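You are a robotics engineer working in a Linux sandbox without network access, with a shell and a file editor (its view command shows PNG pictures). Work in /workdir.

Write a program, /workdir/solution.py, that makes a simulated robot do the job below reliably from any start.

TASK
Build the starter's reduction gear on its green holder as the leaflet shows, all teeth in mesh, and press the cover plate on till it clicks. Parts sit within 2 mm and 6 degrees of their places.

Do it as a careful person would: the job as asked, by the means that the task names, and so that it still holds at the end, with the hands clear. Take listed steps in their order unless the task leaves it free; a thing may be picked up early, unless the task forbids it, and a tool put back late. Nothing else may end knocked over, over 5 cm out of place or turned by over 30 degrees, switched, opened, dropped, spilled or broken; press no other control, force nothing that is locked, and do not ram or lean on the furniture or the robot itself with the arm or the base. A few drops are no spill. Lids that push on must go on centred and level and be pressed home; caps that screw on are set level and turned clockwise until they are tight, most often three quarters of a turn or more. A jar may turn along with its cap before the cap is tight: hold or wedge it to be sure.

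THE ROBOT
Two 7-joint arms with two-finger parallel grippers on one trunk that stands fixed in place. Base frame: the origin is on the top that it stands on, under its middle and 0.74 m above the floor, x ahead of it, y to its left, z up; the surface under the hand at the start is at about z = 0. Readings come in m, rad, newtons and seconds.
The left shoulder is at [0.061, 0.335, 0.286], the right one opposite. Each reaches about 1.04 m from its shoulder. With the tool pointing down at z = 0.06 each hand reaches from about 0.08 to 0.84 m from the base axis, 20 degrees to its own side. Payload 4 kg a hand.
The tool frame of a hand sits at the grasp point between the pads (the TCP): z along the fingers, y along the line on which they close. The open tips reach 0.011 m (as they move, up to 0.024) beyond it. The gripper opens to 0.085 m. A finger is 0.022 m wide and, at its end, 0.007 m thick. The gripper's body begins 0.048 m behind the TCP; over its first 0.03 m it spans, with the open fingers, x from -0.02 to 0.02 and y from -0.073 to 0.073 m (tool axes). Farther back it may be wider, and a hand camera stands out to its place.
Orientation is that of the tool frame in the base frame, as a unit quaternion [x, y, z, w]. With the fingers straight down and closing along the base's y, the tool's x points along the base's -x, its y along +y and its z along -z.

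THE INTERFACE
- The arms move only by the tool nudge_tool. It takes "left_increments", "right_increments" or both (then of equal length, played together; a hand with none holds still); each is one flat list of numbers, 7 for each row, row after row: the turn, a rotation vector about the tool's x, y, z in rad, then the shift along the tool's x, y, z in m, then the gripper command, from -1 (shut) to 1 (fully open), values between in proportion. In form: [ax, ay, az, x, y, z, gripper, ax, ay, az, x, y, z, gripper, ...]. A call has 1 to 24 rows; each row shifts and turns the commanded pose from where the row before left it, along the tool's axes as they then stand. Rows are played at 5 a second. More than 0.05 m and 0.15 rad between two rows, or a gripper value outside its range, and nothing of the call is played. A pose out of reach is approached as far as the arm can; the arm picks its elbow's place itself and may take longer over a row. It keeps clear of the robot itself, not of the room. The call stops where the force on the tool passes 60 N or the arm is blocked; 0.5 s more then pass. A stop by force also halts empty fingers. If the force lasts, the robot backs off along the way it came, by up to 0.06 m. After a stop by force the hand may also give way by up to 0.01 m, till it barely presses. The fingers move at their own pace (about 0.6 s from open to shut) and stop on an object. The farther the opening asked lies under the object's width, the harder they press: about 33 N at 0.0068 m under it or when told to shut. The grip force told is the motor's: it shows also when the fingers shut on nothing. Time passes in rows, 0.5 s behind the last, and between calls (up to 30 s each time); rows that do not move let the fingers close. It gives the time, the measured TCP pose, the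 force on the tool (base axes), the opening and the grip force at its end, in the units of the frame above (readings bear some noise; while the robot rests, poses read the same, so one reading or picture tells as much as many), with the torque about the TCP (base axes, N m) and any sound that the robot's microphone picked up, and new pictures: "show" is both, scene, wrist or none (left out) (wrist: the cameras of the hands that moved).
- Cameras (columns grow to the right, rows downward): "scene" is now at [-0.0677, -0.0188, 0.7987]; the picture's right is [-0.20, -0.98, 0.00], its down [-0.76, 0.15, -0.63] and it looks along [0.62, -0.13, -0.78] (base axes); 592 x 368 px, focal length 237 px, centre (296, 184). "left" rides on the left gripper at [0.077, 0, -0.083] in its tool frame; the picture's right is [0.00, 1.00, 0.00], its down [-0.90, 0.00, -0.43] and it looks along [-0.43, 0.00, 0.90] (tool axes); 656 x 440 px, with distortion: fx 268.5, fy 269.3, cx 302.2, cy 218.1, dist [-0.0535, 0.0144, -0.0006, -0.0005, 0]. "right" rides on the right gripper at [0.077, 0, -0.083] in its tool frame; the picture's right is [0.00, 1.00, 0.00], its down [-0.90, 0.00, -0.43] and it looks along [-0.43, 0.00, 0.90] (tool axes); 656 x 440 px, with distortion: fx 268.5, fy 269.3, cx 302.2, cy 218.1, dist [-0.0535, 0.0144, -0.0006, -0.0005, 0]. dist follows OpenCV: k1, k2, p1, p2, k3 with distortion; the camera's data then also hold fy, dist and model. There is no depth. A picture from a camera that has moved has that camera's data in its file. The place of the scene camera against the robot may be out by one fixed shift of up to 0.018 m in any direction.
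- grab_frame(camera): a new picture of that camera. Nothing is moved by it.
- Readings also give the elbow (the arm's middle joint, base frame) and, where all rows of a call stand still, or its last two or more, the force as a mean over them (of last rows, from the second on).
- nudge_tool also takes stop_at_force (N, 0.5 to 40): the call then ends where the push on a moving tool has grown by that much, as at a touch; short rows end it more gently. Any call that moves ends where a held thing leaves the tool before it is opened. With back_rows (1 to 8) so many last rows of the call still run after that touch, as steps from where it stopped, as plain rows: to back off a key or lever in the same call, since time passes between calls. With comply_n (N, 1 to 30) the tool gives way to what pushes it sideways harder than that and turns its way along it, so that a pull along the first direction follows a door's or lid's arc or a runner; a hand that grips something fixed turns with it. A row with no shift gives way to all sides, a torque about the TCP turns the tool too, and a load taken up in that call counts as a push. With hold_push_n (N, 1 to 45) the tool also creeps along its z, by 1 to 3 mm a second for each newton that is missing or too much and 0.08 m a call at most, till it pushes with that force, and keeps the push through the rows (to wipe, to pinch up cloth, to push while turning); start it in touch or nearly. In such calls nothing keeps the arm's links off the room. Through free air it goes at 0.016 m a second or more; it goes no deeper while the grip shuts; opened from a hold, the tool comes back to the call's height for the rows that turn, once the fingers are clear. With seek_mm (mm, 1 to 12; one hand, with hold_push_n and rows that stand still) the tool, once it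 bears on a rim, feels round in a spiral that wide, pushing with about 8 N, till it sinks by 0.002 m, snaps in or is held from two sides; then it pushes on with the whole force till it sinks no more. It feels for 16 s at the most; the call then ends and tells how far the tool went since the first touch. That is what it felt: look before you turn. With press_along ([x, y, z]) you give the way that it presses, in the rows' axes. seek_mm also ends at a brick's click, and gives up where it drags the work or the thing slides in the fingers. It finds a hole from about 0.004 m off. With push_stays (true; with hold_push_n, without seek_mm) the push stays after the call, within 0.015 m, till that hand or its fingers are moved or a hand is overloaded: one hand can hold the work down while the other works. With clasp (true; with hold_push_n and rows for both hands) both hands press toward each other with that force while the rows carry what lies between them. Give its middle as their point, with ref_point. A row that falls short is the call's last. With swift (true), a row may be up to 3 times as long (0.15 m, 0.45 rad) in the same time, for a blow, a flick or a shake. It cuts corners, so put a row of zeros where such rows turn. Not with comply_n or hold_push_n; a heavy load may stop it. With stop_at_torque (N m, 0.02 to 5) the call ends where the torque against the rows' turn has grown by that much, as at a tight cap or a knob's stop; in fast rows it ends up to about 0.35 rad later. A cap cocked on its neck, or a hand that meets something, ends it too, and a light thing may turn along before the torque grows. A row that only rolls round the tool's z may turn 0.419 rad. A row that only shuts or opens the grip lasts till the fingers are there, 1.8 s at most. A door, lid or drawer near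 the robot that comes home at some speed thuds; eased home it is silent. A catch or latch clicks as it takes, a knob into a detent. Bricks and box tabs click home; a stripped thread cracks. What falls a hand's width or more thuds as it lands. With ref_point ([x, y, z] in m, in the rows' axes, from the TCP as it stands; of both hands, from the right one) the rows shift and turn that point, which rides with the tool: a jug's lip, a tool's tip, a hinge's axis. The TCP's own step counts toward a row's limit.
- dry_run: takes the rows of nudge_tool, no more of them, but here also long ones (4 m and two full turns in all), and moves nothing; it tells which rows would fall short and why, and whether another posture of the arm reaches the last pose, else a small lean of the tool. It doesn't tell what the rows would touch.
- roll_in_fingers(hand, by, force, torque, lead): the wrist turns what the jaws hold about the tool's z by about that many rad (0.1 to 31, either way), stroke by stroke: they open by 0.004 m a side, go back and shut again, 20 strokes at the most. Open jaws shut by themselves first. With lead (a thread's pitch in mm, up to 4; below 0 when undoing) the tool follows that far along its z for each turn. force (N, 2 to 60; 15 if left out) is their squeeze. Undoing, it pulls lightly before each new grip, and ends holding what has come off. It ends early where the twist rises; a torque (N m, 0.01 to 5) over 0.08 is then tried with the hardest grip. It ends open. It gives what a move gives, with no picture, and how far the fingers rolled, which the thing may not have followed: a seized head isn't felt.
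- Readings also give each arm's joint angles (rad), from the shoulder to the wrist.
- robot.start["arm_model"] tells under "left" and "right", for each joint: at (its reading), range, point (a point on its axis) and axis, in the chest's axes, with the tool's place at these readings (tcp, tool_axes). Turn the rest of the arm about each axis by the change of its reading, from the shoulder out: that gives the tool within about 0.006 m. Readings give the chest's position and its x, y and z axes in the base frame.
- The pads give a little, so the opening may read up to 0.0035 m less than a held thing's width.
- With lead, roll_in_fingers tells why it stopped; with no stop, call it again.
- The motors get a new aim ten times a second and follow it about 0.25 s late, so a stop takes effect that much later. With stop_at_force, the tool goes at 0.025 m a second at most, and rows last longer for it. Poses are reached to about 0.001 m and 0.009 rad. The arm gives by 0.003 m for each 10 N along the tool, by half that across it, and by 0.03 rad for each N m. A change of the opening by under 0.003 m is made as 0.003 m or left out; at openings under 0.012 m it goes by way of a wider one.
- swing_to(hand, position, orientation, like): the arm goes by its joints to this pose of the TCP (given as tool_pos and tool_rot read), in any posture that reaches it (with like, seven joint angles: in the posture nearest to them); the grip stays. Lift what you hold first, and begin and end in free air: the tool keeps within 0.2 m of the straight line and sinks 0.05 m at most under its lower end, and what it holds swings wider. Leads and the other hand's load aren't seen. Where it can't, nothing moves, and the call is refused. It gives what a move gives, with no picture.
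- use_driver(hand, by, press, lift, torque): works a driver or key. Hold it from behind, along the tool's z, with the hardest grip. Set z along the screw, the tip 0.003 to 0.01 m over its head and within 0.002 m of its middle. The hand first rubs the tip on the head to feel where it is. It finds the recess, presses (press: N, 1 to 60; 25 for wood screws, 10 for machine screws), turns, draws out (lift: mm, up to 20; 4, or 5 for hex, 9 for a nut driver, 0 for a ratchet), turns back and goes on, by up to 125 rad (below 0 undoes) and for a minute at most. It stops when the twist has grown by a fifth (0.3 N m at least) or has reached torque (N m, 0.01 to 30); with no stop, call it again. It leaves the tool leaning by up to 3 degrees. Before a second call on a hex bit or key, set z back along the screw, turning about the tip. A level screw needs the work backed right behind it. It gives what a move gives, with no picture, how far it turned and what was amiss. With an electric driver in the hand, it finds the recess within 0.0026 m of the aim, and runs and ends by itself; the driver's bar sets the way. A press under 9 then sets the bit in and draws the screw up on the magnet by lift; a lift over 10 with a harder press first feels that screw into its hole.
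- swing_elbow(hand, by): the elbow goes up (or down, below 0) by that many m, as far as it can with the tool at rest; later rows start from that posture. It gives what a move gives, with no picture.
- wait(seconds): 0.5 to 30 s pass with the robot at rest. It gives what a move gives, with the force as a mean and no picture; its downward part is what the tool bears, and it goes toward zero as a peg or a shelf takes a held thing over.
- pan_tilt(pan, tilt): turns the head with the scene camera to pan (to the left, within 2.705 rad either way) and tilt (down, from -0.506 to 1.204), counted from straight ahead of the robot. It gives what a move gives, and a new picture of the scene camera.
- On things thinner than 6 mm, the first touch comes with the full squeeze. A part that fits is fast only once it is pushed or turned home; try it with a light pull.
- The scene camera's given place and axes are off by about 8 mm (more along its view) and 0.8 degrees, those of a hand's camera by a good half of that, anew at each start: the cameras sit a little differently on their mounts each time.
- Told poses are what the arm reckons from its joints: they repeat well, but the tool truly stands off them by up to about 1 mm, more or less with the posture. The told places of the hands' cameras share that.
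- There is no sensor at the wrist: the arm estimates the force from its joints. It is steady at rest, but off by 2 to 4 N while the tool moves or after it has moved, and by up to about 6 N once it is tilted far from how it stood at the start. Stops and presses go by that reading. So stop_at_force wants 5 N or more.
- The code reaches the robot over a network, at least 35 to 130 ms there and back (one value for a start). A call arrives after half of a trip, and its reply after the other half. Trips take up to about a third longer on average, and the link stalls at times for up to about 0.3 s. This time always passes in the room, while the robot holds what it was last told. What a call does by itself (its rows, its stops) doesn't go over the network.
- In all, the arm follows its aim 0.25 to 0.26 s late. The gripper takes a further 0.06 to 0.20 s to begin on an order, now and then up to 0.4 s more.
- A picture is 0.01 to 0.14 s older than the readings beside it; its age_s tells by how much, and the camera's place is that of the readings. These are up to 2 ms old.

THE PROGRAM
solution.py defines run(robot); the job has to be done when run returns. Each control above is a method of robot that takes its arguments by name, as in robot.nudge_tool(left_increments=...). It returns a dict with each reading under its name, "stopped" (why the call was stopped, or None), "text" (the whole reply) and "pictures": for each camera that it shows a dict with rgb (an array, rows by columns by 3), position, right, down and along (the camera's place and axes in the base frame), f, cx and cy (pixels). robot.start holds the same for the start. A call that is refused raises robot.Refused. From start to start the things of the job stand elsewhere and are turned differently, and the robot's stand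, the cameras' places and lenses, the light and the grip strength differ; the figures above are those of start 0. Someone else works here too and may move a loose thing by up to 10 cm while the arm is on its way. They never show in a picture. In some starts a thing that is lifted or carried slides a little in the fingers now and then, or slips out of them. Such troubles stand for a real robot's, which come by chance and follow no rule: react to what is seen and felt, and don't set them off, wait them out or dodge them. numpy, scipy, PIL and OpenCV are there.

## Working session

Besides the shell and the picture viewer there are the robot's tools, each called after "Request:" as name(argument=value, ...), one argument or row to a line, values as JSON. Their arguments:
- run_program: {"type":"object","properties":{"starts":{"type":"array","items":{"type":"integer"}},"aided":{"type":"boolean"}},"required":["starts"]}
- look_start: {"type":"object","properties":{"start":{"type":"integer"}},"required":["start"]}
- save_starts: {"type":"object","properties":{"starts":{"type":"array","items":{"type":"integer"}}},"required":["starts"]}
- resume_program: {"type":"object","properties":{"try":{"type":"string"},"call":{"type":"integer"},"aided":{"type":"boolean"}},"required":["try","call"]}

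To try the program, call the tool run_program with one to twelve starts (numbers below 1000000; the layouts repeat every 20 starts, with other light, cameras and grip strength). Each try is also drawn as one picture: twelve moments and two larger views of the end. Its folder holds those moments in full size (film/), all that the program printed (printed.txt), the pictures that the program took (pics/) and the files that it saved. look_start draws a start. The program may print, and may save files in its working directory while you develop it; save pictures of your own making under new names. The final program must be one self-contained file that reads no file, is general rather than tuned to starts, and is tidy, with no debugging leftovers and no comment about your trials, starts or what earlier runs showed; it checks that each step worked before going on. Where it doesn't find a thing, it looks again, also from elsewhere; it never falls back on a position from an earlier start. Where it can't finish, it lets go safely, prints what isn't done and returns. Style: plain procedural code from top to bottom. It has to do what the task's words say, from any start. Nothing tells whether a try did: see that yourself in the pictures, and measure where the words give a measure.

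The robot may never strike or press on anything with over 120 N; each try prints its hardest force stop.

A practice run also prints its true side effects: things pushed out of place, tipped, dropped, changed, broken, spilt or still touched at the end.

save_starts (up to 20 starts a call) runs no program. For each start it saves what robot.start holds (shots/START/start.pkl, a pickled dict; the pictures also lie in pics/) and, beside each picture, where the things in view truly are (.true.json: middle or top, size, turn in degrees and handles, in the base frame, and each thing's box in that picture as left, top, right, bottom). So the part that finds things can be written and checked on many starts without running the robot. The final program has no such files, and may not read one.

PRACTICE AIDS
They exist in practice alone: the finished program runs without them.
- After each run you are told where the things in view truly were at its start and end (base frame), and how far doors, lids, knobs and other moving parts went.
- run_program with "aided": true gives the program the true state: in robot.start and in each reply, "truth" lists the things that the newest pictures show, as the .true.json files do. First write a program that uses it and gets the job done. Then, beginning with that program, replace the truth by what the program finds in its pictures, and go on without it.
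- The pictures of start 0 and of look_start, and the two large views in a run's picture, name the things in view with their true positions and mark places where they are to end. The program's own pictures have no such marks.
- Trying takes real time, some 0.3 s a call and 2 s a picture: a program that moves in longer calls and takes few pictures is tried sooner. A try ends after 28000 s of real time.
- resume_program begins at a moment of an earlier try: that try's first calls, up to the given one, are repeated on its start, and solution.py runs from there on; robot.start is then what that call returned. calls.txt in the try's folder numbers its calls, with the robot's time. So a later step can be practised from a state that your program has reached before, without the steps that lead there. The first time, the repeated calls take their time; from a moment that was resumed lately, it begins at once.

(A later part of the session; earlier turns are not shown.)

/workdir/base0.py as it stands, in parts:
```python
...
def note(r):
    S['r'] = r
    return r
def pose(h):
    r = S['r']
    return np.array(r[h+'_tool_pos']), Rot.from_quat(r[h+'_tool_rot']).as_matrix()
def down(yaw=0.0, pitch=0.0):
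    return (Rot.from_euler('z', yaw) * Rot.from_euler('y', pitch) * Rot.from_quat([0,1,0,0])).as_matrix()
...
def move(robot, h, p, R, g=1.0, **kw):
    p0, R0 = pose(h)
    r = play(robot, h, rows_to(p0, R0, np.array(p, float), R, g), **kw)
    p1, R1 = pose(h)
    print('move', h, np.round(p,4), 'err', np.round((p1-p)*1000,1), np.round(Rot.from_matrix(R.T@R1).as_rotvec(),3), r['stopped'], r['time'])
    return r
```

```bash
cd /workdir; head -32 runs/004_start0/printed.txt; python3 -c "
from PIL import Image
import glob
fs=sorted(glob.glob('runs/004_start0/pics/0*_right.png'))[1:]
print(fs)
im=Image.new('RGB',(656*3,440*3))
for i,f in enumerate(fs[:9]):
    im.paste(Image.open(f).rotate(180),((i%3)*656,(i//3)*440))
im.save('pics/l1.png')
im=Image.new('RGB',(656*3,440*4))
for i,f in enumerate(fs[9:]):
    im.paste(Image.open(f),((i%3)*656,(i//3)*440))
im.save('pics/l2.png')
"
```

```text
move left [0.35 0.35 0.35] err [ 0.3 -0.1  0. ] [ 0.004 -0.004  0.   ] None 3.6
move right [ 0.5 -0.1  0.3] err [ 0.3 -0.1  0. ] [0.004 0.002 0.   ] None 6.0
move right [0.6798 0.05   0.268 ] err [-0.9  1.   0.8] [ 0.002 -0.002 -0.001] None 7.8
move right [ 0.6798 -0.04    0.268 ] err [-0.3  0.  -0.7] [-0.008 -0.    -0.003] None 8.9
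move right [ 0.6798 -0.15    0.268 ] err [-0.  -1.   0.3] [ 0.002 -0.002 -0.001] None 10.2
move right [ 0.6312 -0.15    0.1964] err [ 0.8 -0.1 -0. ] [ 0.002 -0.     0.004] None 11.9
move right [ 0.6312 -0.04    0.1964] err [-0.2  0.6 -0.6] [0.004 0.002 0.003] None 13.2
move right [0.6312 0.05   0.1964] err [-0.5  0.4  0.4] [ 0.004  0.004 -0.002] None 14.1
move right [0.6312 0.14   0.1964] err [-1.7  0.1 -0. ] [-0.009 -0.003 -0.   ] None 15.2
move right [ 0.5898 -0.03    0.1355] err [ 1.2 -0.7  1.1] [-0.003 -0.006 -0.001] None 16.9
move right [ 0.5898 -0.14    0.1355] err [-0.5  2.3  0.2] [0.    0.004 0.   ] None 18.8
move right [ 0.45 -0.15  0.25] err [-1.  -1.2 -0.1] [0.002 0.004 0.   ] None 22.1
move right [ 0.449  -0.1512  0.2499] err [ 0.1 -0.1  0. ] [0. 0. 0.] None 23.6
move right [ 0.3203 -0.311   0.13  ] err [ 0.4  0.6 -0.4] [0.004 0.002 0.   ] None 25.6
move right [ 0.3203 -0.311   0.0277] err [ 0.3  0.  -0.1] [-0.004 -0.006  0.   ] None 27.0
LOOK [0.26, -0.311, 0] 0 0
move right [ 0.3206 -0.311   0.13  ] err [0.3 0.2 0.2] [ 0.    -0.002 -0.   ] None 28.2
move right [ 0.2818 -0.2548  0.13  ] err [-0.  -0.6 -0.4] [-0.003  0.005 -0.003] None 30.5
move right [ 0.2818 -0.2548  0.0277] err [ 0.9  0.5 -0.2] [-0.001 -0.003  0.009] None 31.7
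LOOK [0.26, -0.311, 0] 1.2 0
move right [ 0.2827 -0.2543  0.13  ] err [-0.6 -0.1 -0.2] [ 0.007 -0.003 -0.   ] None 32.8
move right [ 0.2608 -0.311   0.13  ] err [0.3 0.4 0.8] [ 0.002  0.004 -0.004] None 35.2
move right [ 0.2608 -0.311   0.0284] err [ 0.9 -0.2 63.9] [0.    0.006 0.   ] None 36.8
LOOK [0.26, -0.311, 0] 0 0
move right [ 0.2617 -0.3112  0.13  ] err [-0.1  0.5  0.2] [ 0.    -0.004  0.   ] None 37.6
move right [ 0.2601 -0.3102  0.13  ] err [ 0.  -0.2  0.7] [-0.003 -0.003 -0.003] None 40.4
move right [ 0.2601 -0.3102  0.0284] err [ 0.6  0.2 66.7] [ 0.     0.    -0.003] None 42.0
LOOK [0.26, -0.311, 0] 1.5 0
move right [ 0.2607 -0.31    0.13  ] err [ 0.3 -0.1 -0.1] [ 0.001 -0.004  0.001] None 42.8
move right [ 0.32  -0.255  0.13 ] err [ 0.2 -0.5 -0.8] [0.008 0.004 0.006] None 45.5
move right [ 0.32  -0.255  0.032] err [-0.5  0.5  0.2] [-0.002  0.008 -0.004] None 46.7
LOOK [0.243, -0.255, 0] 0 0
['runs/004_start0/pics/004_right.png', 'runs/004_start0/pics/005_right.png', 'runs/004_start0/pics/006_right.png', 'runs/004_start0/pics/007_right.png', 'runs/004_start0/pics/009_right.png', 'runs/004_start0/pics/010_right.png', 'runs/004_start0/pics/011_right.png', 'runs/004_start0/pics/012_right.png', 'runs/004_start0/pics/014_right.png', 'runs/004_start0/pics/019_right.png', 'runs/004_start0/pics/023_right.png', 'runs/004_start0/pics/027_right.png', 'runs/004_start0/pics/031_right.png', 'runs/004_start0/pics/035_right.png', 'runs/004_start0/pics/038_right.png', 'runs/004_start0/pics/042_right.png', 'runs/004_start0/pics/046_right.png', 'runs/004_start0/pics/050_right.png', 'runs/004_start0/pics/054_right.png', 'runs/004_start0/pics/058_right.png', 'runs/004_start0/pics/061_right.png']
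```

View /workdir/pics/l1.png

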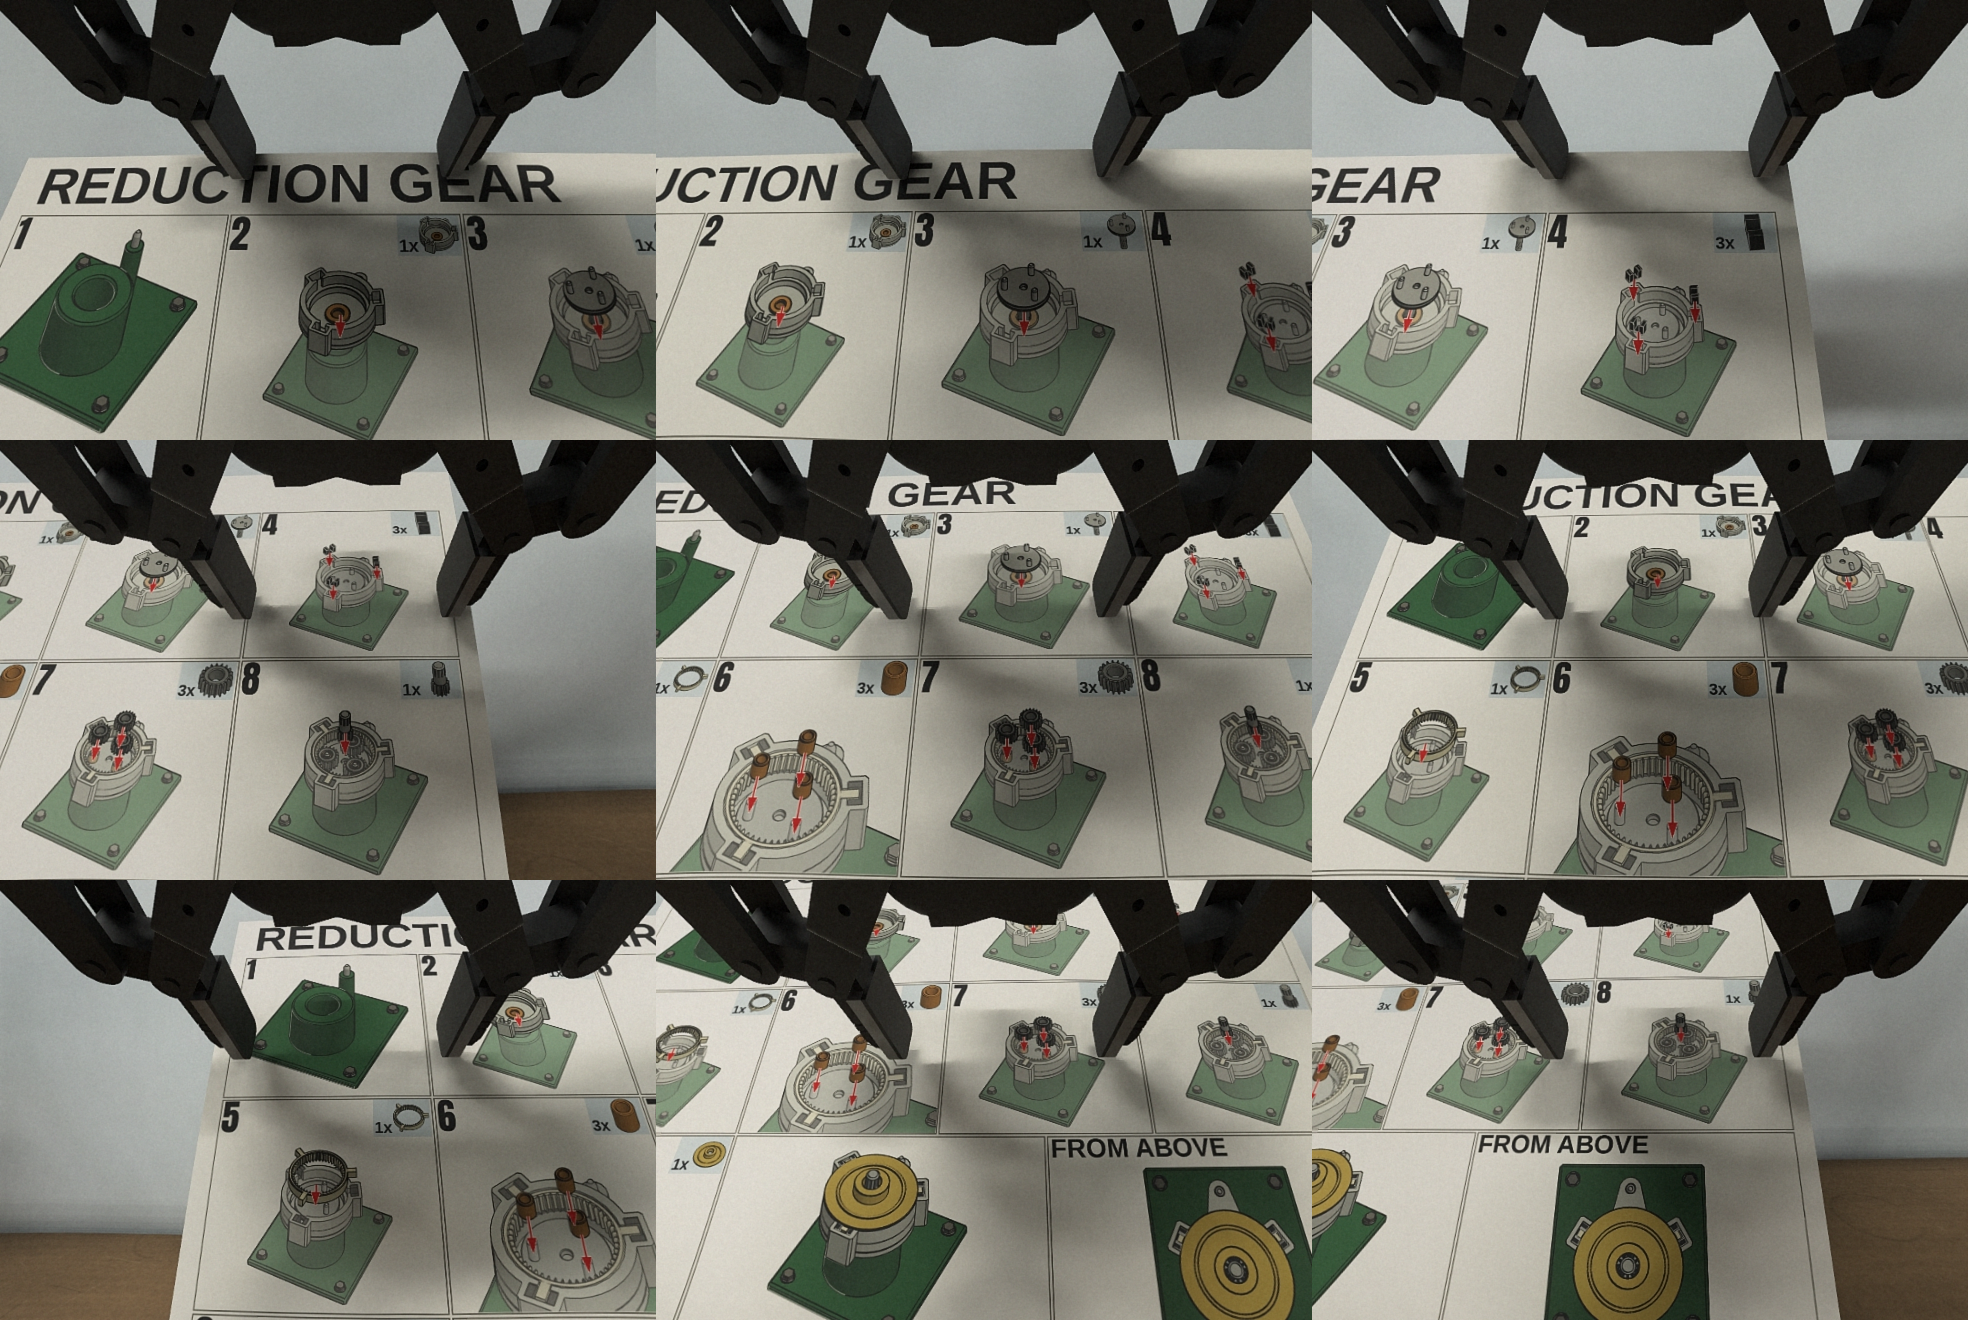

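View /workdir/pics/l2.png

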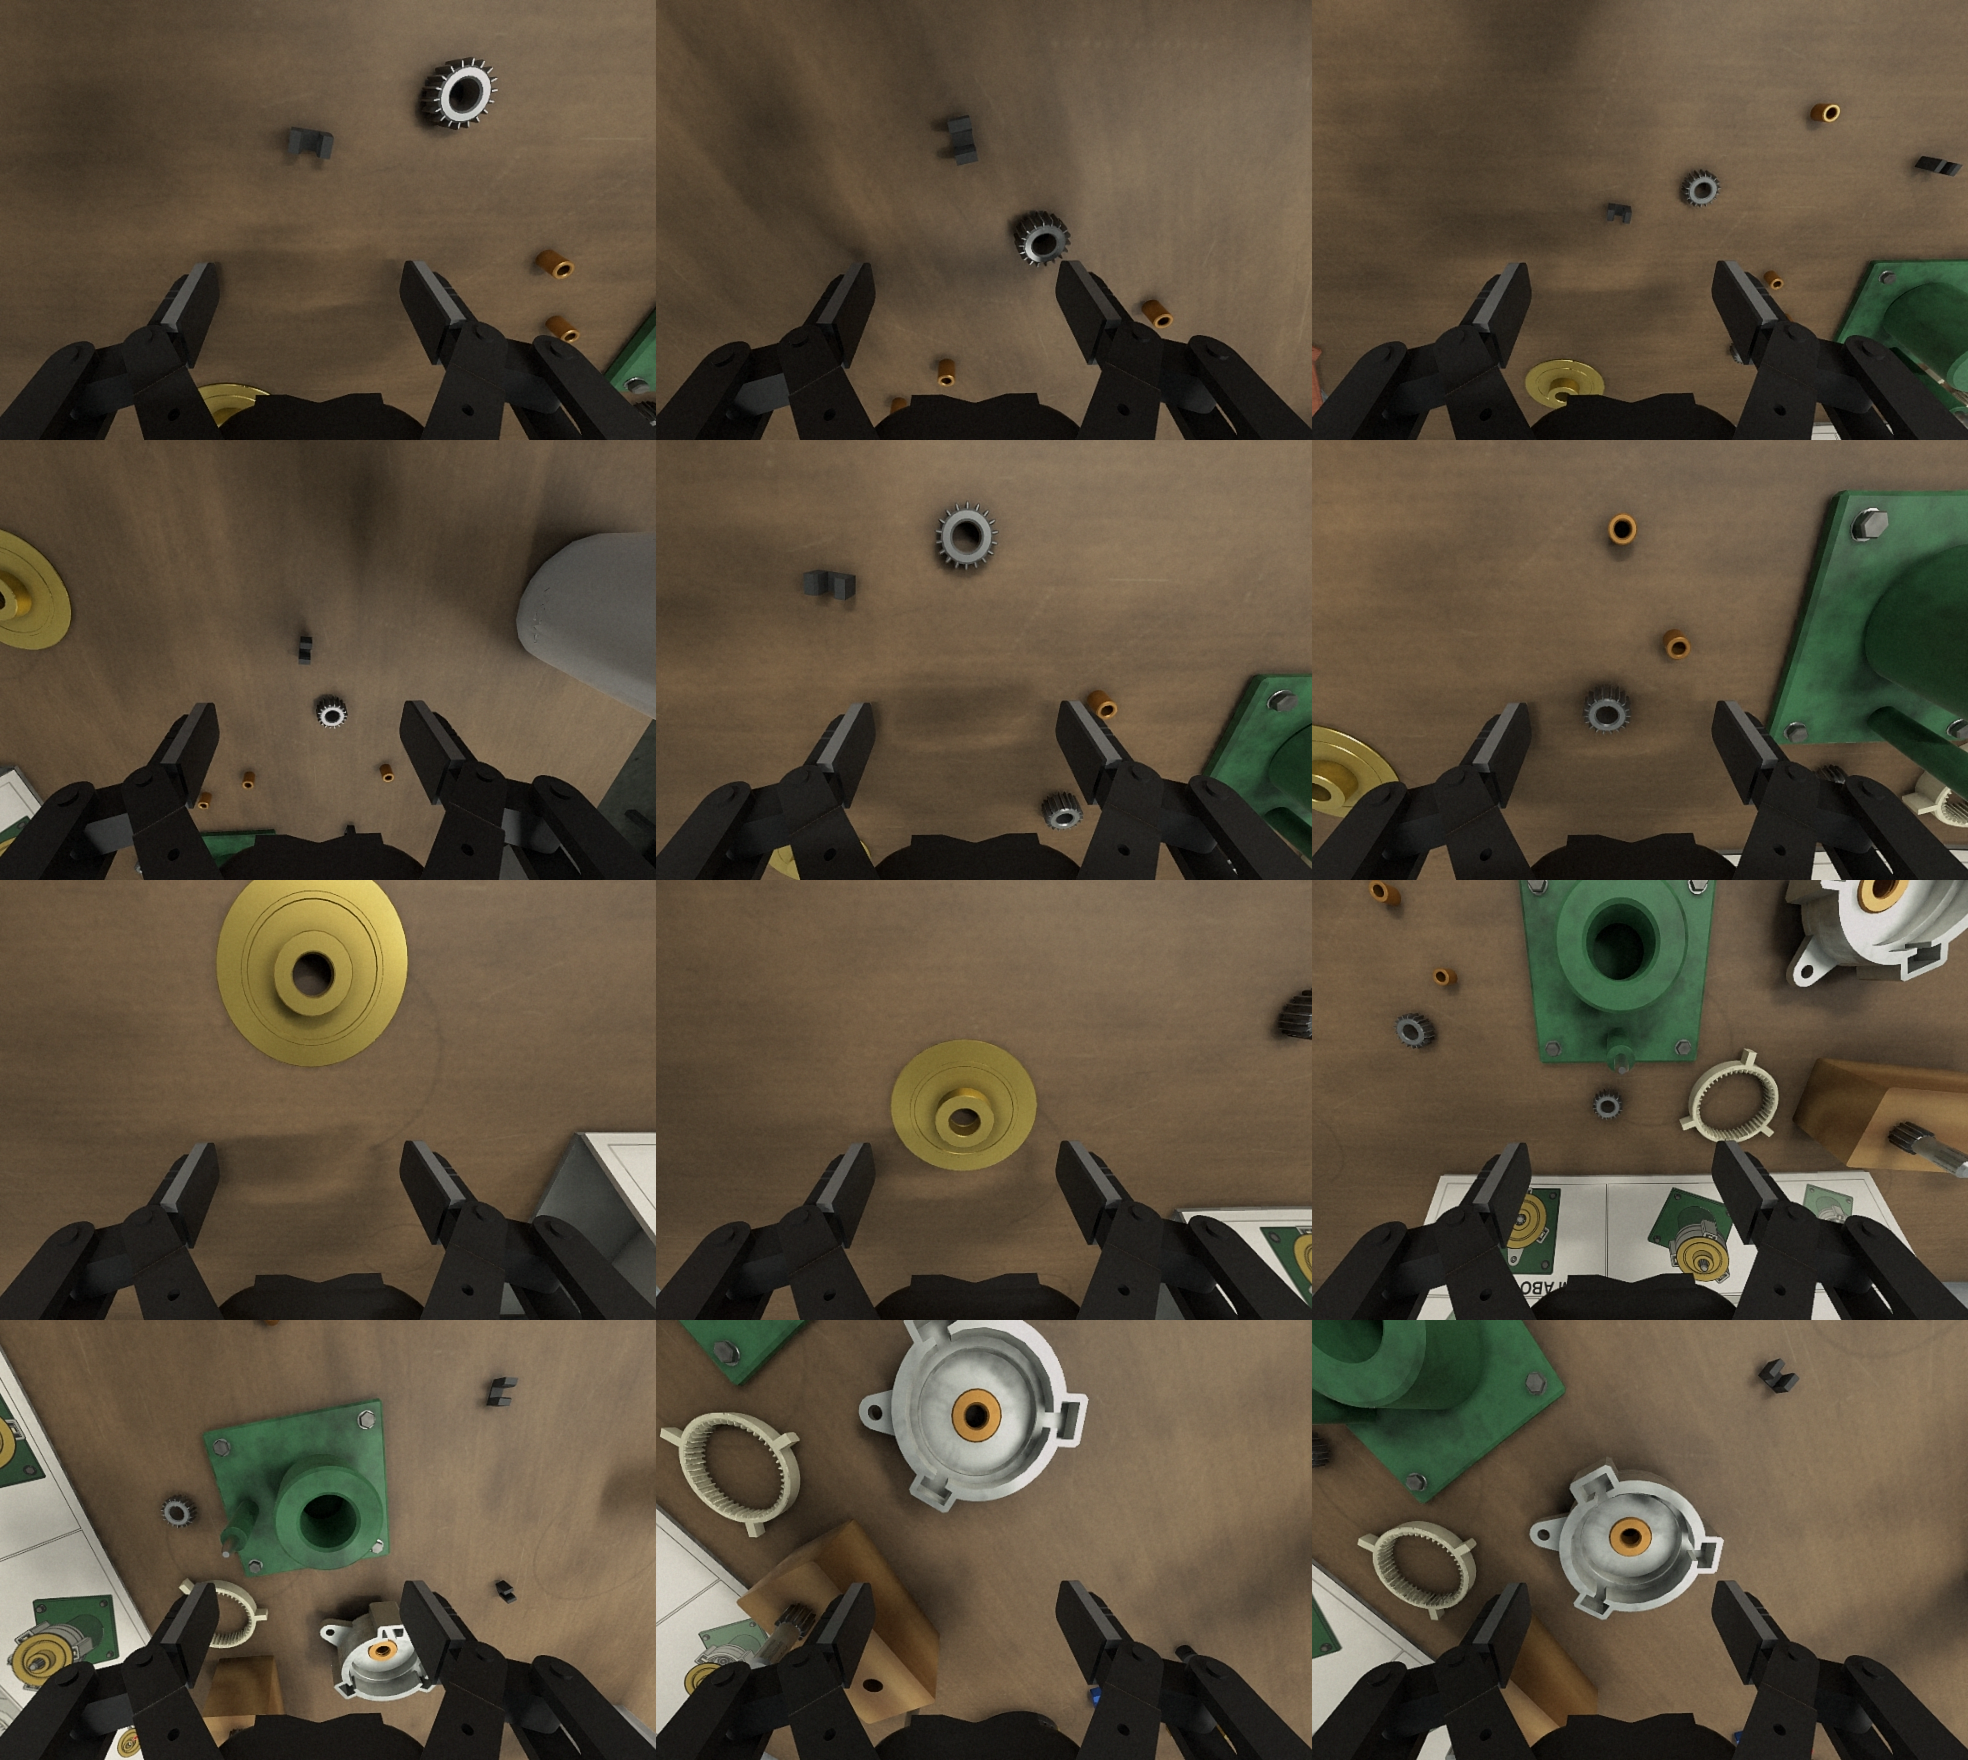

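```bash
cd /workdir; cat base0.py > solution.py; cat >> solution.py <<'E'
CAM=np.array([0.077,0,-0.083])
def run(robot):
    note(robot.start)
    print([a for a in dir(robot) if not a.startswith('_')])
    move(robot,'left',[0.35,0.35,0.35],down())
    rng=np.random.default_rng(0)
    for k in range(4):
        t=np.array([0.36,-0.04,0.16])+rng.uniform(-0.03,0.03,3)
        R=down(rng.uniform(-1,1))
        print('new target')
        for i in range(5):
            move(robot,'right',t,R)
    print('small steps')
    for d in ([0.0003,0,0],[0,0.0003,0],[-0.0003,0,0],[0,0,0.0005]):
        for i in range(6):
            r=note(robot.nudge_tool(right_increments=[0,0,0]+d+[1]))
            print(d,r['right_tool_pos'],r['right_tool_rot'],r['right_ft_force'],r['time'])
    r=robot.dry_run(right_increments=[0,0,0,0.3,0,0,1, 0,0,0,0,-0.25,0.15,1])
    print(r)
    r=robot.dry_run(right_increments=[0,0,0,0.03,0,0,1])
    print(r)
    r=robot.grab_frame(camera='right')
    print({k:v for k,v in r.items() if k!='pictures'})
    print({k:v for k,v in r['pictures']['right'].items() if k!='rgb'})
E
```

```text
(no output)
```

Request:
run_program(
  starts=[0],
)

```text
start 0: the program ran to its end; ended at 42 s after 48 calls; force stops 0; side effects: none; picture: runs/005_start0/film.png
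truly, at the start (base frame, m): gear case middle [0.328, 0.108, 0.022], turned -125.0 degrees; planet carrier middle [0.504, 0.296, 0.04], turned 7.0 degrees; ring gear middle [0.463, 0.056, 0.007], turned -96.0 degrees; sun gear middle [0.463, 0.144, 0.08], turned -95.0 degrees; planet bush middle [0.37, -0.158, 0.006], turned -1.0 degrees; planet gear middle [0.467, -0.048, 0.006], turned 75.0 degrees; planet bush middle [0.322, -0.183, 0.006], turned -165.0 degrees; planet gear middle [0.243, -0.255, 0.006], turned -161.0 degrees; gear damper middle [0.26, -0.311, 0.007], turned 170.0 degrees; planet gear middle [0.406, -0.19, 0.006], turned 170.0 degrees; cover plate middle [0.462, -0.367, 0.007], turned -30.0 degrees; wooden shaft block middle [0.466, 0.184, 0.032], turned -95.0 degrees; gear leaflet middle [0.625, -0.002, 0.133], turned -91.0 degrees; end cover middle [0.462, 0.435, 0.024], turned -100.0 degrees; blue regulator middle [0.352, 0.421, 0.01], turned -102.0 degrees
truly, at the end (base frame, m): gear case middle [0.328, 0.108, 0.022], turned -125.0 degrees; planet carrier middle [0.504, 0.296, 0.04], turned 7.0 degrees; ring gear middle [0.463, 0.056, 0.007], turned -96.0 degrees; sun gear middle [0.463, 0.144, 0.08], turned -95.0 degrees; planet bush middle [0.37, -0.158, 0.006], turned -1.0 degrees; planet gear middle [0.467, -0.048, 0.006], turned 75.0 degrees; gear damper middle [0.227, -0.09, 0.007], turned -13.0 degrees; planet bush middle [0.322, -0.183, 0.006], turned -165.0 degrees; planet gear middle [0.243, -0.255, 0.006], turned -161.0 degrees; gear damper middle [0.26, -0.311, 0.007], turned 170.0 degrees; planet bush middle [0.193, -0.181, 0.006], turned -75.0 degrees; planet gear middle [0.406, -0.19, 0.006], turned 170.0 degrees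; cover plate middle [0.462, -0.367, 0.007], turned -30.0 degrees; gear leaflet middle [0.625, -0.002, 0.133], turned -91.0 degrees; wooden shaft block middle [0.466, 0.184, 0.032], turned -95.0 degrees; blue regulator middle [0.352, 0.421, 0.01], turned -102.0 degrees
 -0.0676, 0.1739] [0.317, 0.948, 0.004, -0.002] [-0.1, -0.2, 0.5] 29.4
[0, 0.0003, 0] [0.3803, -0.0665, 0.1741] [0.317, 0.948, 0.004, -0.002] [0.0, -0.2, 0.5] 30.1
[0, 0.0003, 0] [0.3813, -0.0667, 0.174] [0.317, 0.948, 0.004, -0.002] [-0.1, -0.1, 0.8] 30.9
[0, 0.0003, 0] [0.3812, -0.0666, 0.1739] [0.317, 0.948, 0.004, -0.002] [-0.1, -0.1, 0.8] 31.6
[0, 0.0003, 0] [0.3813, -0.0657, 0.174] [0.317, 0.948, 0.004, -0.002] [0.1, -0.8, 1.1] 32.3
[0, 0.0003, 0] [0.3814, -0.0658, 0.1739] [0.317, 0.948, 0.004, -0.002] [0.1, -0.8, 1.1] 33.1
[-0.0003, 0, 0] [0.3814, -0.0658, 0.174] [0.317, 0.948, 0.004, -0.002] [0.1, -0.8, 1.1] 33.8
[-0.0003, 0, 0] [0.3826, -0.0657, 0.174] [0.317, 0.948, 0.004, -0.002] [0.3, -0.3, 0.5] 34.6
[-0.0003, 0, 0] [0.3825, -0.0657, 0.1739] [0.317, 0.948, 0.004, -0.002] [0.3, -0.3, 0.5] 35.3
[-0.0003, 0, 0] [0.3825, -0.0657, 0.1739] [0.317, 0.948, 0.004, -0.002] [0.3, -0.2, 0.5] 36.0
[-0.0003, 0, 0] [0.3821, -0.0668, 0.174] [0.317, 0.948, 0.004, -0.002] [0.5, 0.0, 0.9] 36.8
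[-0.0003, 0, 0] [0.3832, -0.067, 0.1738] [0.317, 0.948, 0.004, -0.002] [-0.1, -0.2, 0.7] 37.5
[0, 0, 0.0005] [0.3833, -0.0672, 0.1727] [0.317, 0.948, 0.004, -0.002] [-0.1, -0.7, 1.0] 38.3
[0, 0, 0.0005] [0.3833, -0.0672, 0.1727] [0.317, 0.948, 0.004, -0.002] [-0.1, -0.7, 1.0] 39.0
[0, 0, 0.0005] [0.3833, -0.0672, 0.1727] [0.317, 0.948, 0.004, -0.002] [-0.1, -0.7, 1.0] 39.8
[0, 0, 0.0005] [0.3832, -0.0669, 0.1717] [0.317, 0.948, 0.004, -0.002] [0.5, -0.1, 1.1] 40.5
[0, 0, 0.0005] [0.3832, -0.0669, 0.1718] [0.317, 0.948, 0.004, -0.002] [0.5, -0.1, 1.1] 41.2
[0, 0, 0.0005] [0.3832, -0.0672, 0.1706] [0.317, 0.948, 0.004, -0.002] [-0.1, -0.1, 1.1] 42.0
{'stopped': None, 'text': "right hand would fall short: row 2 (row 2: the arm would meet the robot's body; short by 0.135 m and 0.0 rad; no clear posture reaches the last pose from here)", 'right hand would fall short': "row 2 (row 2: the arm would meet the robot's body; short by 0.135 m and 0.0 rad; no clear posture reaches the last pose from here)", 'pictures': {}}
{'stopped': None, 'text': 'every row is in reach', 'every row is in reach': '', 'pictures': {}}
{'stopped': None, 'text': 'taken', 'taken': ''}
{'position': array([ 0.3214, -0.0211,  0.254 ]), 'right': array([0.6023, 0.7983, 0.0048]), 'down': array([ 0.7216, -0.5469,  0.4245]), 'along': array([ 0.3415, -0.2522, -0.9054]), 'f': 268.5, 'cx': 302.2, 'cy': 218.1, 'fy': 269.3, 'dist': array([-0.0535,  0.0144, -0.0006, -0.0005,  0.    ]), 'model': 'radial', 'age_s': 0.032}
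```

```bash
cd /workdir; head -c 9000 runs/005*/printed.txt
```

```text
['Refused', 'start']
move left [0.35 0.35 0.35] err [-0.1  0.1 -0.8] [ 0.002  0.    -0.002] None 3.8
new target
move right [ 0.3682 -0.0538  0.1325] err [-0.8 -0.3 -0.1] [ 0.002 -0.001  0.001] None 5.7
move right [ 0.3682 -0.0538  0.1325] err [ 0.1 -0.5 -0.5] [ 0.002 -0.001  0.001] None 6.4
move right [ 0.3682 -0.0538  0.1325] err [1.4 0.4 0.5] [ 0.002 -0.001  0.001] None 7.2
move right [ 0.3682 -0.0538  0.1325] err [-0.7 -0.5  0.2] [-0.005  0.007  0.001] None 7.9
move right [ 0.3682 -0.0538  0.1325] err [0.2 0.4 0.4] [ 0.002 -0.001  0.001] None 8.7
new target
move right [ 0.3788 -0.0152  0.1664] err [-0.2 -0.1 -0.6] [ 0.003 -0.003 -0.003] None 11.4
move right [ 0.3788 -0.0152  0.1664] err [-0.3 -0.1  0.4] [-0.001  0.004 -0.001] None 12.2
move right [ 0.3788 -0.0152  0.1664] err [ 0.1 -0.4  0. ] [ 0.003 -0.003 -0.001] None 12.9
move right [ 0.3788 -0.0152  0.1664] err [ 0.   0.6 -0.1] [-0.001  0.006 -0.001] None 13.6
move right [ 0.3788 -0.0152  0.1664] err [-0.3 -0.5 -0.3] [ 0.003 -0.003 -0.001] None 14.4
new target
move right [ 0.3626 -0.0139  0.179 ] err [-0.5  0.4  0.2] [0.    0.    0.009] None 17.1
move right [ 0.3626 -0.0139  0.179 ] err [ 1.  -0.   0.2] [-0.002  0.001 -0.002] None 17.9
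move right [ 0.3626 -0.0139  0.179 ] err [-0.4  0.3 -0.1] [-0.002  0.001 -0.002] None 18.6
move right [ 0.3626 -0.0139  0.179 ] err [-0.3  0.3  0. ] [-0.002  0.001 -0.002] None 19.3
move right [ 0.3626 -0.0139  0.179 ] err [ 0.8 -1.  -0.2] [-0.002  0.001 -0.002] None 20.1
new target
move right [ 0.3814 -0.068   0.1738] err [-0.6  0.5  0.2] [0.003 0.003 0.005] None 21.2
move right [ 0.3814 -0.068   0.1738] err [0.5 0.3 0.5] [ 0.003  0.003 -0.003] None 22.0
move right [ 0.3814 -0.068   0.1738] err [ 0.1 -0.8 -0.6] [ 0.001 -0.004 -0.003] None 22.7
move right [ 0.3814 -0.068   0.1738] err [-0.7  0.6  0.3] [ 0.001 -0.004  0.005] None 23.4
move right [ 0.3814 -0.068   0.1738] err [0.7 0.3 0.4] [-0.006  0.008 -0.001] None 24.2
small steps
[0.0003, 0, 0] [0.382, -0.0678, 0.1741] [0.317, 0.948, 0.004, -0.002] [0.4, 0.3, 0.9] 24.9
[0.0003, 0, 0] [0.381, -0.0676, 0.1743] [0.317, 0.948, 0.004, -0.002] [0.4, -0.3, 0.4] 25.7
[0.0003, 0, 0] [0.3811, -0.0676, 0.1744] [0.317, 0.948, 0.004, -0.002] [0.4, -0.3, 0.4] 26.4
[0.0003, 0, 0] [0.3811, -0.0676, 0.1743] [0.317, 0.948, 0.004, -0.002] [0.4, -0.3, 0.4] 27.1
[0.0003, 0, 0] [0.3811, -0.0676, 0.1743] [0.317, 0.948, 0.004, -0.002] [0.4, -0.3, 0.4] 27.9
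[0.0003, 0, 0] [0.3802, -0.0676, 0.1739] [0.317, 0.948, 0.004, -0.002] [-0.1, -0.2, 0.4] 28.6
[0, 0.0003, 0] [0.3803, -0.0676, 0.1739] [0.317, 0.948, 0.004, -0.002] [-0.1, -0.2, 0.5] 29.4
[0, 0.0003, 0] [0.3803, -0.0665, 0.1741] [0.317, 0.948, 0.004, -0.002] [0.0, -0.2, 0.5] 30.1
[0, 0.0003, 0] [0.3813, -0.0667, 0.174] [0.317, 0.948, 0.004, -0.002] [-0.1, -0.1, 0.8] 30.9
[0, 0.0003, 0] [0.3812, -0.0666, 0.1739] [0.317, 0.948, 0.004, -0.002] [-0.1, -0.1, 0.8] 31.6
[0, 0.0003, 0] [0.3813, -0.0657, 0.174] [0.317, 0.948, 0.004, -0.002] [0.1, -0.8, 1.1] 32.3
[0, 0.0003, 0] [0.3814, -0.0658, 0.1739] [0.317, 0.948, 0.004, -0.002] [0.1, -0.8, 1.1] 33.1
[-0.0003, 0, 0] [0.3814, -0.0658, 0.174] [0.317, 0.948, 0.004, -0.002] [0.1, -0.8, 1.1] 33.8
[-0.0003, 0, 0] [0.3826, -0.0657, 0.174] [0.317, 0.948, 0.004, -0.002] [0.3, -0.3, 0.5] 34.6
[-0.0003, 0, 0] [0.3825, -0.0657, 0.1739] [0.317, 0.948, 0.004, -0.002] [0.3, -0.3, 0.5] 35.3
[-0.0003, 0, 0] [0.3825, -0.0657, 0.1739] [0.317, 0.948, 0.004, -0.002] [0.3, -0.2, 0.5] 36.0
[-0.0003, 0, 0] [0.3821, -0.0668, 0.174] [0.317, 0.948, 0.004, -0.002] [0.5, 0.0, 0.9] 36.8
[-0.0003, 0, 0] [0.3832, -0.067, 0.1738] [0.317, 0.948, 0.004, -0.002] [-0.1, -0.2, 0.7] 37.5
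[0, 0, 0.0005] [0.3833, -0.0672, 0.1727] [0.317, 0.948, 0.004, -0.002] [-0.1, -0.7, 1.0] 38.3
[0, 0, 0.0005] [0.3833, -0.0672, 0.1727] [0.317, 0.948, 0.004, -0.002] [-0.1, -0.7, 1.0] 39.0
[0, 0, 0.0005] [0.3833, -0.0672, 0.1727] [0.317, 0.948, 0.004, -0.002] [-0.1, -0.7, 1.0] 39.8
[0, 0, 0.0005] [0.3832, -0.0669, 0.1717] [0.317, 0.948, 0.004, -0.002] [0.5, -0.1, 1.1] 40.5
[0, 0, 0.0005] [0.3832, -0.0669, 0.1718] [0.317, 0.948, 0.004, -0.002] [0.5, -0.1, 1.1] 41.2
[0, 0, 0.0005] [0.3832, -0.0672, 0.1706] [0.317, 0.948, 0.004, -0.002] [-0.1, -0.1, 1.1] 42.0
{'stopped': None, 'text': "right hand would fall short: row 2 (row 2: the arm would meet the robot's body; short by 0.135 m and 0.0 rad; no clear posture reaches the last pose from here)", 'right hand would fall short': "row 2 (row 2: the arm would meet the robot's body; short by 0.135 m and 0.0 rad; no clear posture reaches the last pose from here)", 'pictures': {}}
{'stopped': None, 'text': 'every row is in reach', 'every row is in reach': '', 'pictures': {}}
{'stopped': None, 'text': 'taken', 'taken': ''}
{'position': array([ 0.3214, -0.0211,  0.254 ]), 'right': array([0.6023, 0.7983, 0.0048]), 'down': array([ 0.7216, -0.5469,  0.4245]), 'along': array([ 0.3415, -0.2522, -0.9054]), 'f': 268.5, 'cx': 302.2, 'cy': 218.1, 'fy': 269.3, 'dist': array([-0.0535,  0.0144, -0.0006, -0.0005,  0.    ]), 'model': 'radial', 'age_s': 0.032}
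```

```bash
cd /workdir; cat base0.py > solution.py; cat >> solution.py <<'E'
def run(robot):
    note(robot.start)
    C={h:list(pose(h)) for h in ('left','right')}
    log=[]
    def step(row,n=1):
        r=note(robot.nudge_tool(left_increments=(row+[1])*n,right_increments=(row+[1])*n))
        out=''
        for h in C:
            for i in range(n):
                C[h][0]=C[h][0]+C[h][1]@np.array(row[3:]); C[h][1]=C[h][1]@Rot.from_rotvec(row[:3]).as_matrix()
            p,R=pose(h)
            out+=' | %s %s %s %s'%(np.round(C[h][0]*1000,1),np.round(p*1000,1),np.round(Rot.from_matrix(down().T@C[h][1]).as_rotvec()*1000),np.round(Rot.from_matrix(down().T@R).as_rotvec()*1000))
        print(out, r['left_joint angles'])
    step([0,0,0,0,0,0])
    for i in range(12): step([0,0,0,0.0002,0,0])
    for i in range(8): step([0,0,0,-0.0002,0,0])
    for i in range(4): step([0,0,0,0,0,0])
    for i in range(8): step([0,0,0,0,0,0.005])
    for i in range(8): step([0,0,0.002,0,0,0])
    for i in range(8): step([0.002,0,0,0,0,0])
    for i in range(4): step([0,0,0,0,0,0.0005],10)
E
```

```text
(no output)
```

Request:
run_program(
  starts=[0],
)

```text
start 0: the program ran to its end; ended at 47 s after 53 calls; force stops 0; side effects: none; picture: runs/006_start0/film.png
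truly, at the start (base frame, m): gear case middle [0.328, 0.108, 0.022], turned -125.0 degrees; planet carrier middle [0.504, 0.296, 0.04], turned 7.0 degrees; ring gear middle [0.463, 0.056, 0.007], turned -96.0 degrees; sun gear middle [0.463, 0.144, 0.08], turned -95.0 degrees; planet bush middle [0.37, -0.158, 0.006], turned -1.0 degrees; planet gear middle [0.467, -0.048, 0.006], turned 75.0 degrees; planet bush middle [0.322, -0.183, 0.006], turned -165.0 degrees; planet gear middle [0.243, -0.255, 0.006], turned -161.0 degrees; gear damper middle [0.26, -0.311, 0.007], turned 170.0 degrees; planet gear middle [0.406, -0.19, 0.006], turned 170.0 degrees; cover plate middle [0.462, -0.367, 0.007], turned -30.0 degrees; wooden shaft block middle [0.466, 0.184, 0.032], turned -95.0 degrees; gear leaflet middle [0.625, -0.002, 0.133], turned -91.0 degrees; end cover middle [0.462, 0.435, 0.024], turned -100.0 degrees; blue regulator middle [0.352, 0.421, 0.01], turned -102.0 degrees
truly, at the end (base frame, m): gear case middle [0.328, 0.108, 0.022], turned -125.0 degrees; planet carrier middle [0.504, 0.296, 0.04], turned 7.0 degrees; ring gear middle [0.463, 0.056, 0.007], turned -96.0 degrees; sun gear middle [0.463, 0.144, 0.08], turned -95.0 degrees; planet bush middle [0.37, -0.158, 0.006], turned -1.0 degrees; planet gear middle [0.467, -0.048, 0.006], turned 75.0 degrees; planet bush middle [0.322, -0.183, 0.006], turned -165.0 degrees; planet gear middle [0.243, -0.255, 0.006], turned -161.0 degrees; planet gear middle [0.406, -0.19, 0.006], turned 170.0 degrees; cover plate middle [0.462, -0.367, 0.007], turned -30.0 degrees; wooden shaft block middle [0.466, 0.184, 0.032], turned -95.0 degrees; gear leaflet middle [0.625, -0.002, 0.133], turned -91.0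 degrees; end cover middle [0.462, 0.435, 0.024], turned -100.0 degrees; blue regulator middle [0.352, 0.421, 0.01], turned -102.0 degrees; terminal cap middle [0.257, 0.4, 0.008], turned -90.0 degrees; terminal bush middle [0.297, 0.44, 0.012], turned -90.0 degrees
0. 16.] | [ 463.1 -283.7  271.8] [ 463.1 -284.4  272. ] [-2. -2. 16.] [-2. -2. 18.] [0.265, 0.468, -0.443, 1.541, 0.211, 1.18, 2.41]
 | [451.5  84.  234.3] [451.7  83.6 234.4] [ 2.  0. 14.] [ 0.  0. 16.] | [ 463.1 -283.7  271.8] [ 463.1 -284.4  272.1] [-0. -2. 16.] [-2. -2. 18.] [0.265, 0.469, -0.443, 1.541, 0.211, 1.18, 2.41]
 | [451.5  84.  234.3] [451.7  83.6 234.5] [ 4.  0. 14.] [ 0.  0. 16.] | [ 463.1 -283.7  271.8] [ 463.1 -284.4  272. ] [ 2. -2. 16.] [-2. -2. 18.] [0.265, 0.468, -0.443, 1.541, 0.211, 1.18, 2.41]
 | [451.5  84.  234.3] [451.7  83.5 234.4] [ 6.  0. 14.] [ 8.  2. 18.] | [ 463.1 -283.7  271.8] [ 463.  -284.1  272. ] [ 4. -2. 16.] [ 6.  0. 18.] [0.258, 0.468, -0.447, 1.545, 0.204, 1.175, 2.417]
 | [451.5  84.  234.3] [451.8  83.7 234.6] [ 8.  0. 14.] [ 8.  2. 16.] | [ 463.1 -283.7  271.8] [ 463.1 -284.3  272. ] [ 6. -2. 16.] [ 6. -2. 18.] [0.258, 0.466, -0.447, 1.545, 0.204, 1.175, 2.417]
 | [451.5  84.  234.3] [451.8  83.7 234.5] [10.  0. 14.] [ 8.  2. 16.] | [ 463.1 -283.7  271.8] [ 463.1 -284.3  272. ] [ 8. -2. 16.] [ 6.  0. 18.] [0.258, 0.468, -0.447, 1.545, 0.204, 1.175, 2.417]
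 | [451.5  84.  234.3] [451.8  83.7 234.5] [12.  0. 14.] [ 8.  2. 16.] | [ 463.1 -283.7  271.8] [ 463.1 -284.3  272. ] [10. -2. 16.] [ 6.  0. 18.] [0.258, 0.468, -0.447, 1.545, 0.204, 1.175, 2.417]
 | [451.5  84.  234.3] [451.8  83.7 234.5] [14.  0. 14.] [ 8.  2. 16.] | [ 463.1 -283.7  271.8] [ 463.1 -284.3  272. ] [12. -2. 16.] [ 6.  0. 18.] [0.258, 0.466, -0.447, 1.545, 0.204, 1.175, 2.417]
 | [451.5  84.  234.3] [451.8  83.7 234.4] [16.  0. 14.] [18.  4. 16.] | [ 463.1 -283.7  271.8] [ 463.  -284.2  272. ] [14. -2. 16.] [16.  2. 18.] [0.25, 0.466, -0.45, 1.548, 0.197, 1.168, 2.426]
 | [451.5  83.9 229.3] [451.5  83.8 228.5] [16.  0. 14.] [16.  4. 16.] | [ 463.1 -283.8  266.8] [ 463.1 -284.2  266.1] [14. -2. 16.] [16.  2. 18.] [0.25, 0.471, -0.449, 1.559, 0.201, 1.154, 2.423]
 | [451.5  83.8 224.3] [451.5  84.1 224.2] [16.  0. 14.] [18.  4. 16.] | [ 463.1 -283.9  261.8] [ 462.9 -284.5  261.8] [14. -2. 16.] [16.  2. 18.] [0.25, 0.475, -0.449, 1.569, 0.202, 1.14, 2.421]
 | [451.5  83.8 219.3] [451.8  83.6 219.5] [16.  0. 14.] [16.  4. 16.] | [ 463.1 -283.9  256.8] [ 463.2 -284.4  257.3] [14. -2. 16.] [16.  0. 18.] [0.251, 0.482, -0.447, 1.574, 0.206, 1.127, 2.416]
 | [451.5  83.7 214.3] [451.4  83.8 214. ] [16.  0. 14.] [16.  4. 16.] | [ 463.1 -284.   251.8] [ 463.2 -284.4  251.9] [14. -2. 16.] [16.  2. 18.] [0.251, 0.487, -0.445, 1.585, 0.209, 1.112, 2.414]
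```

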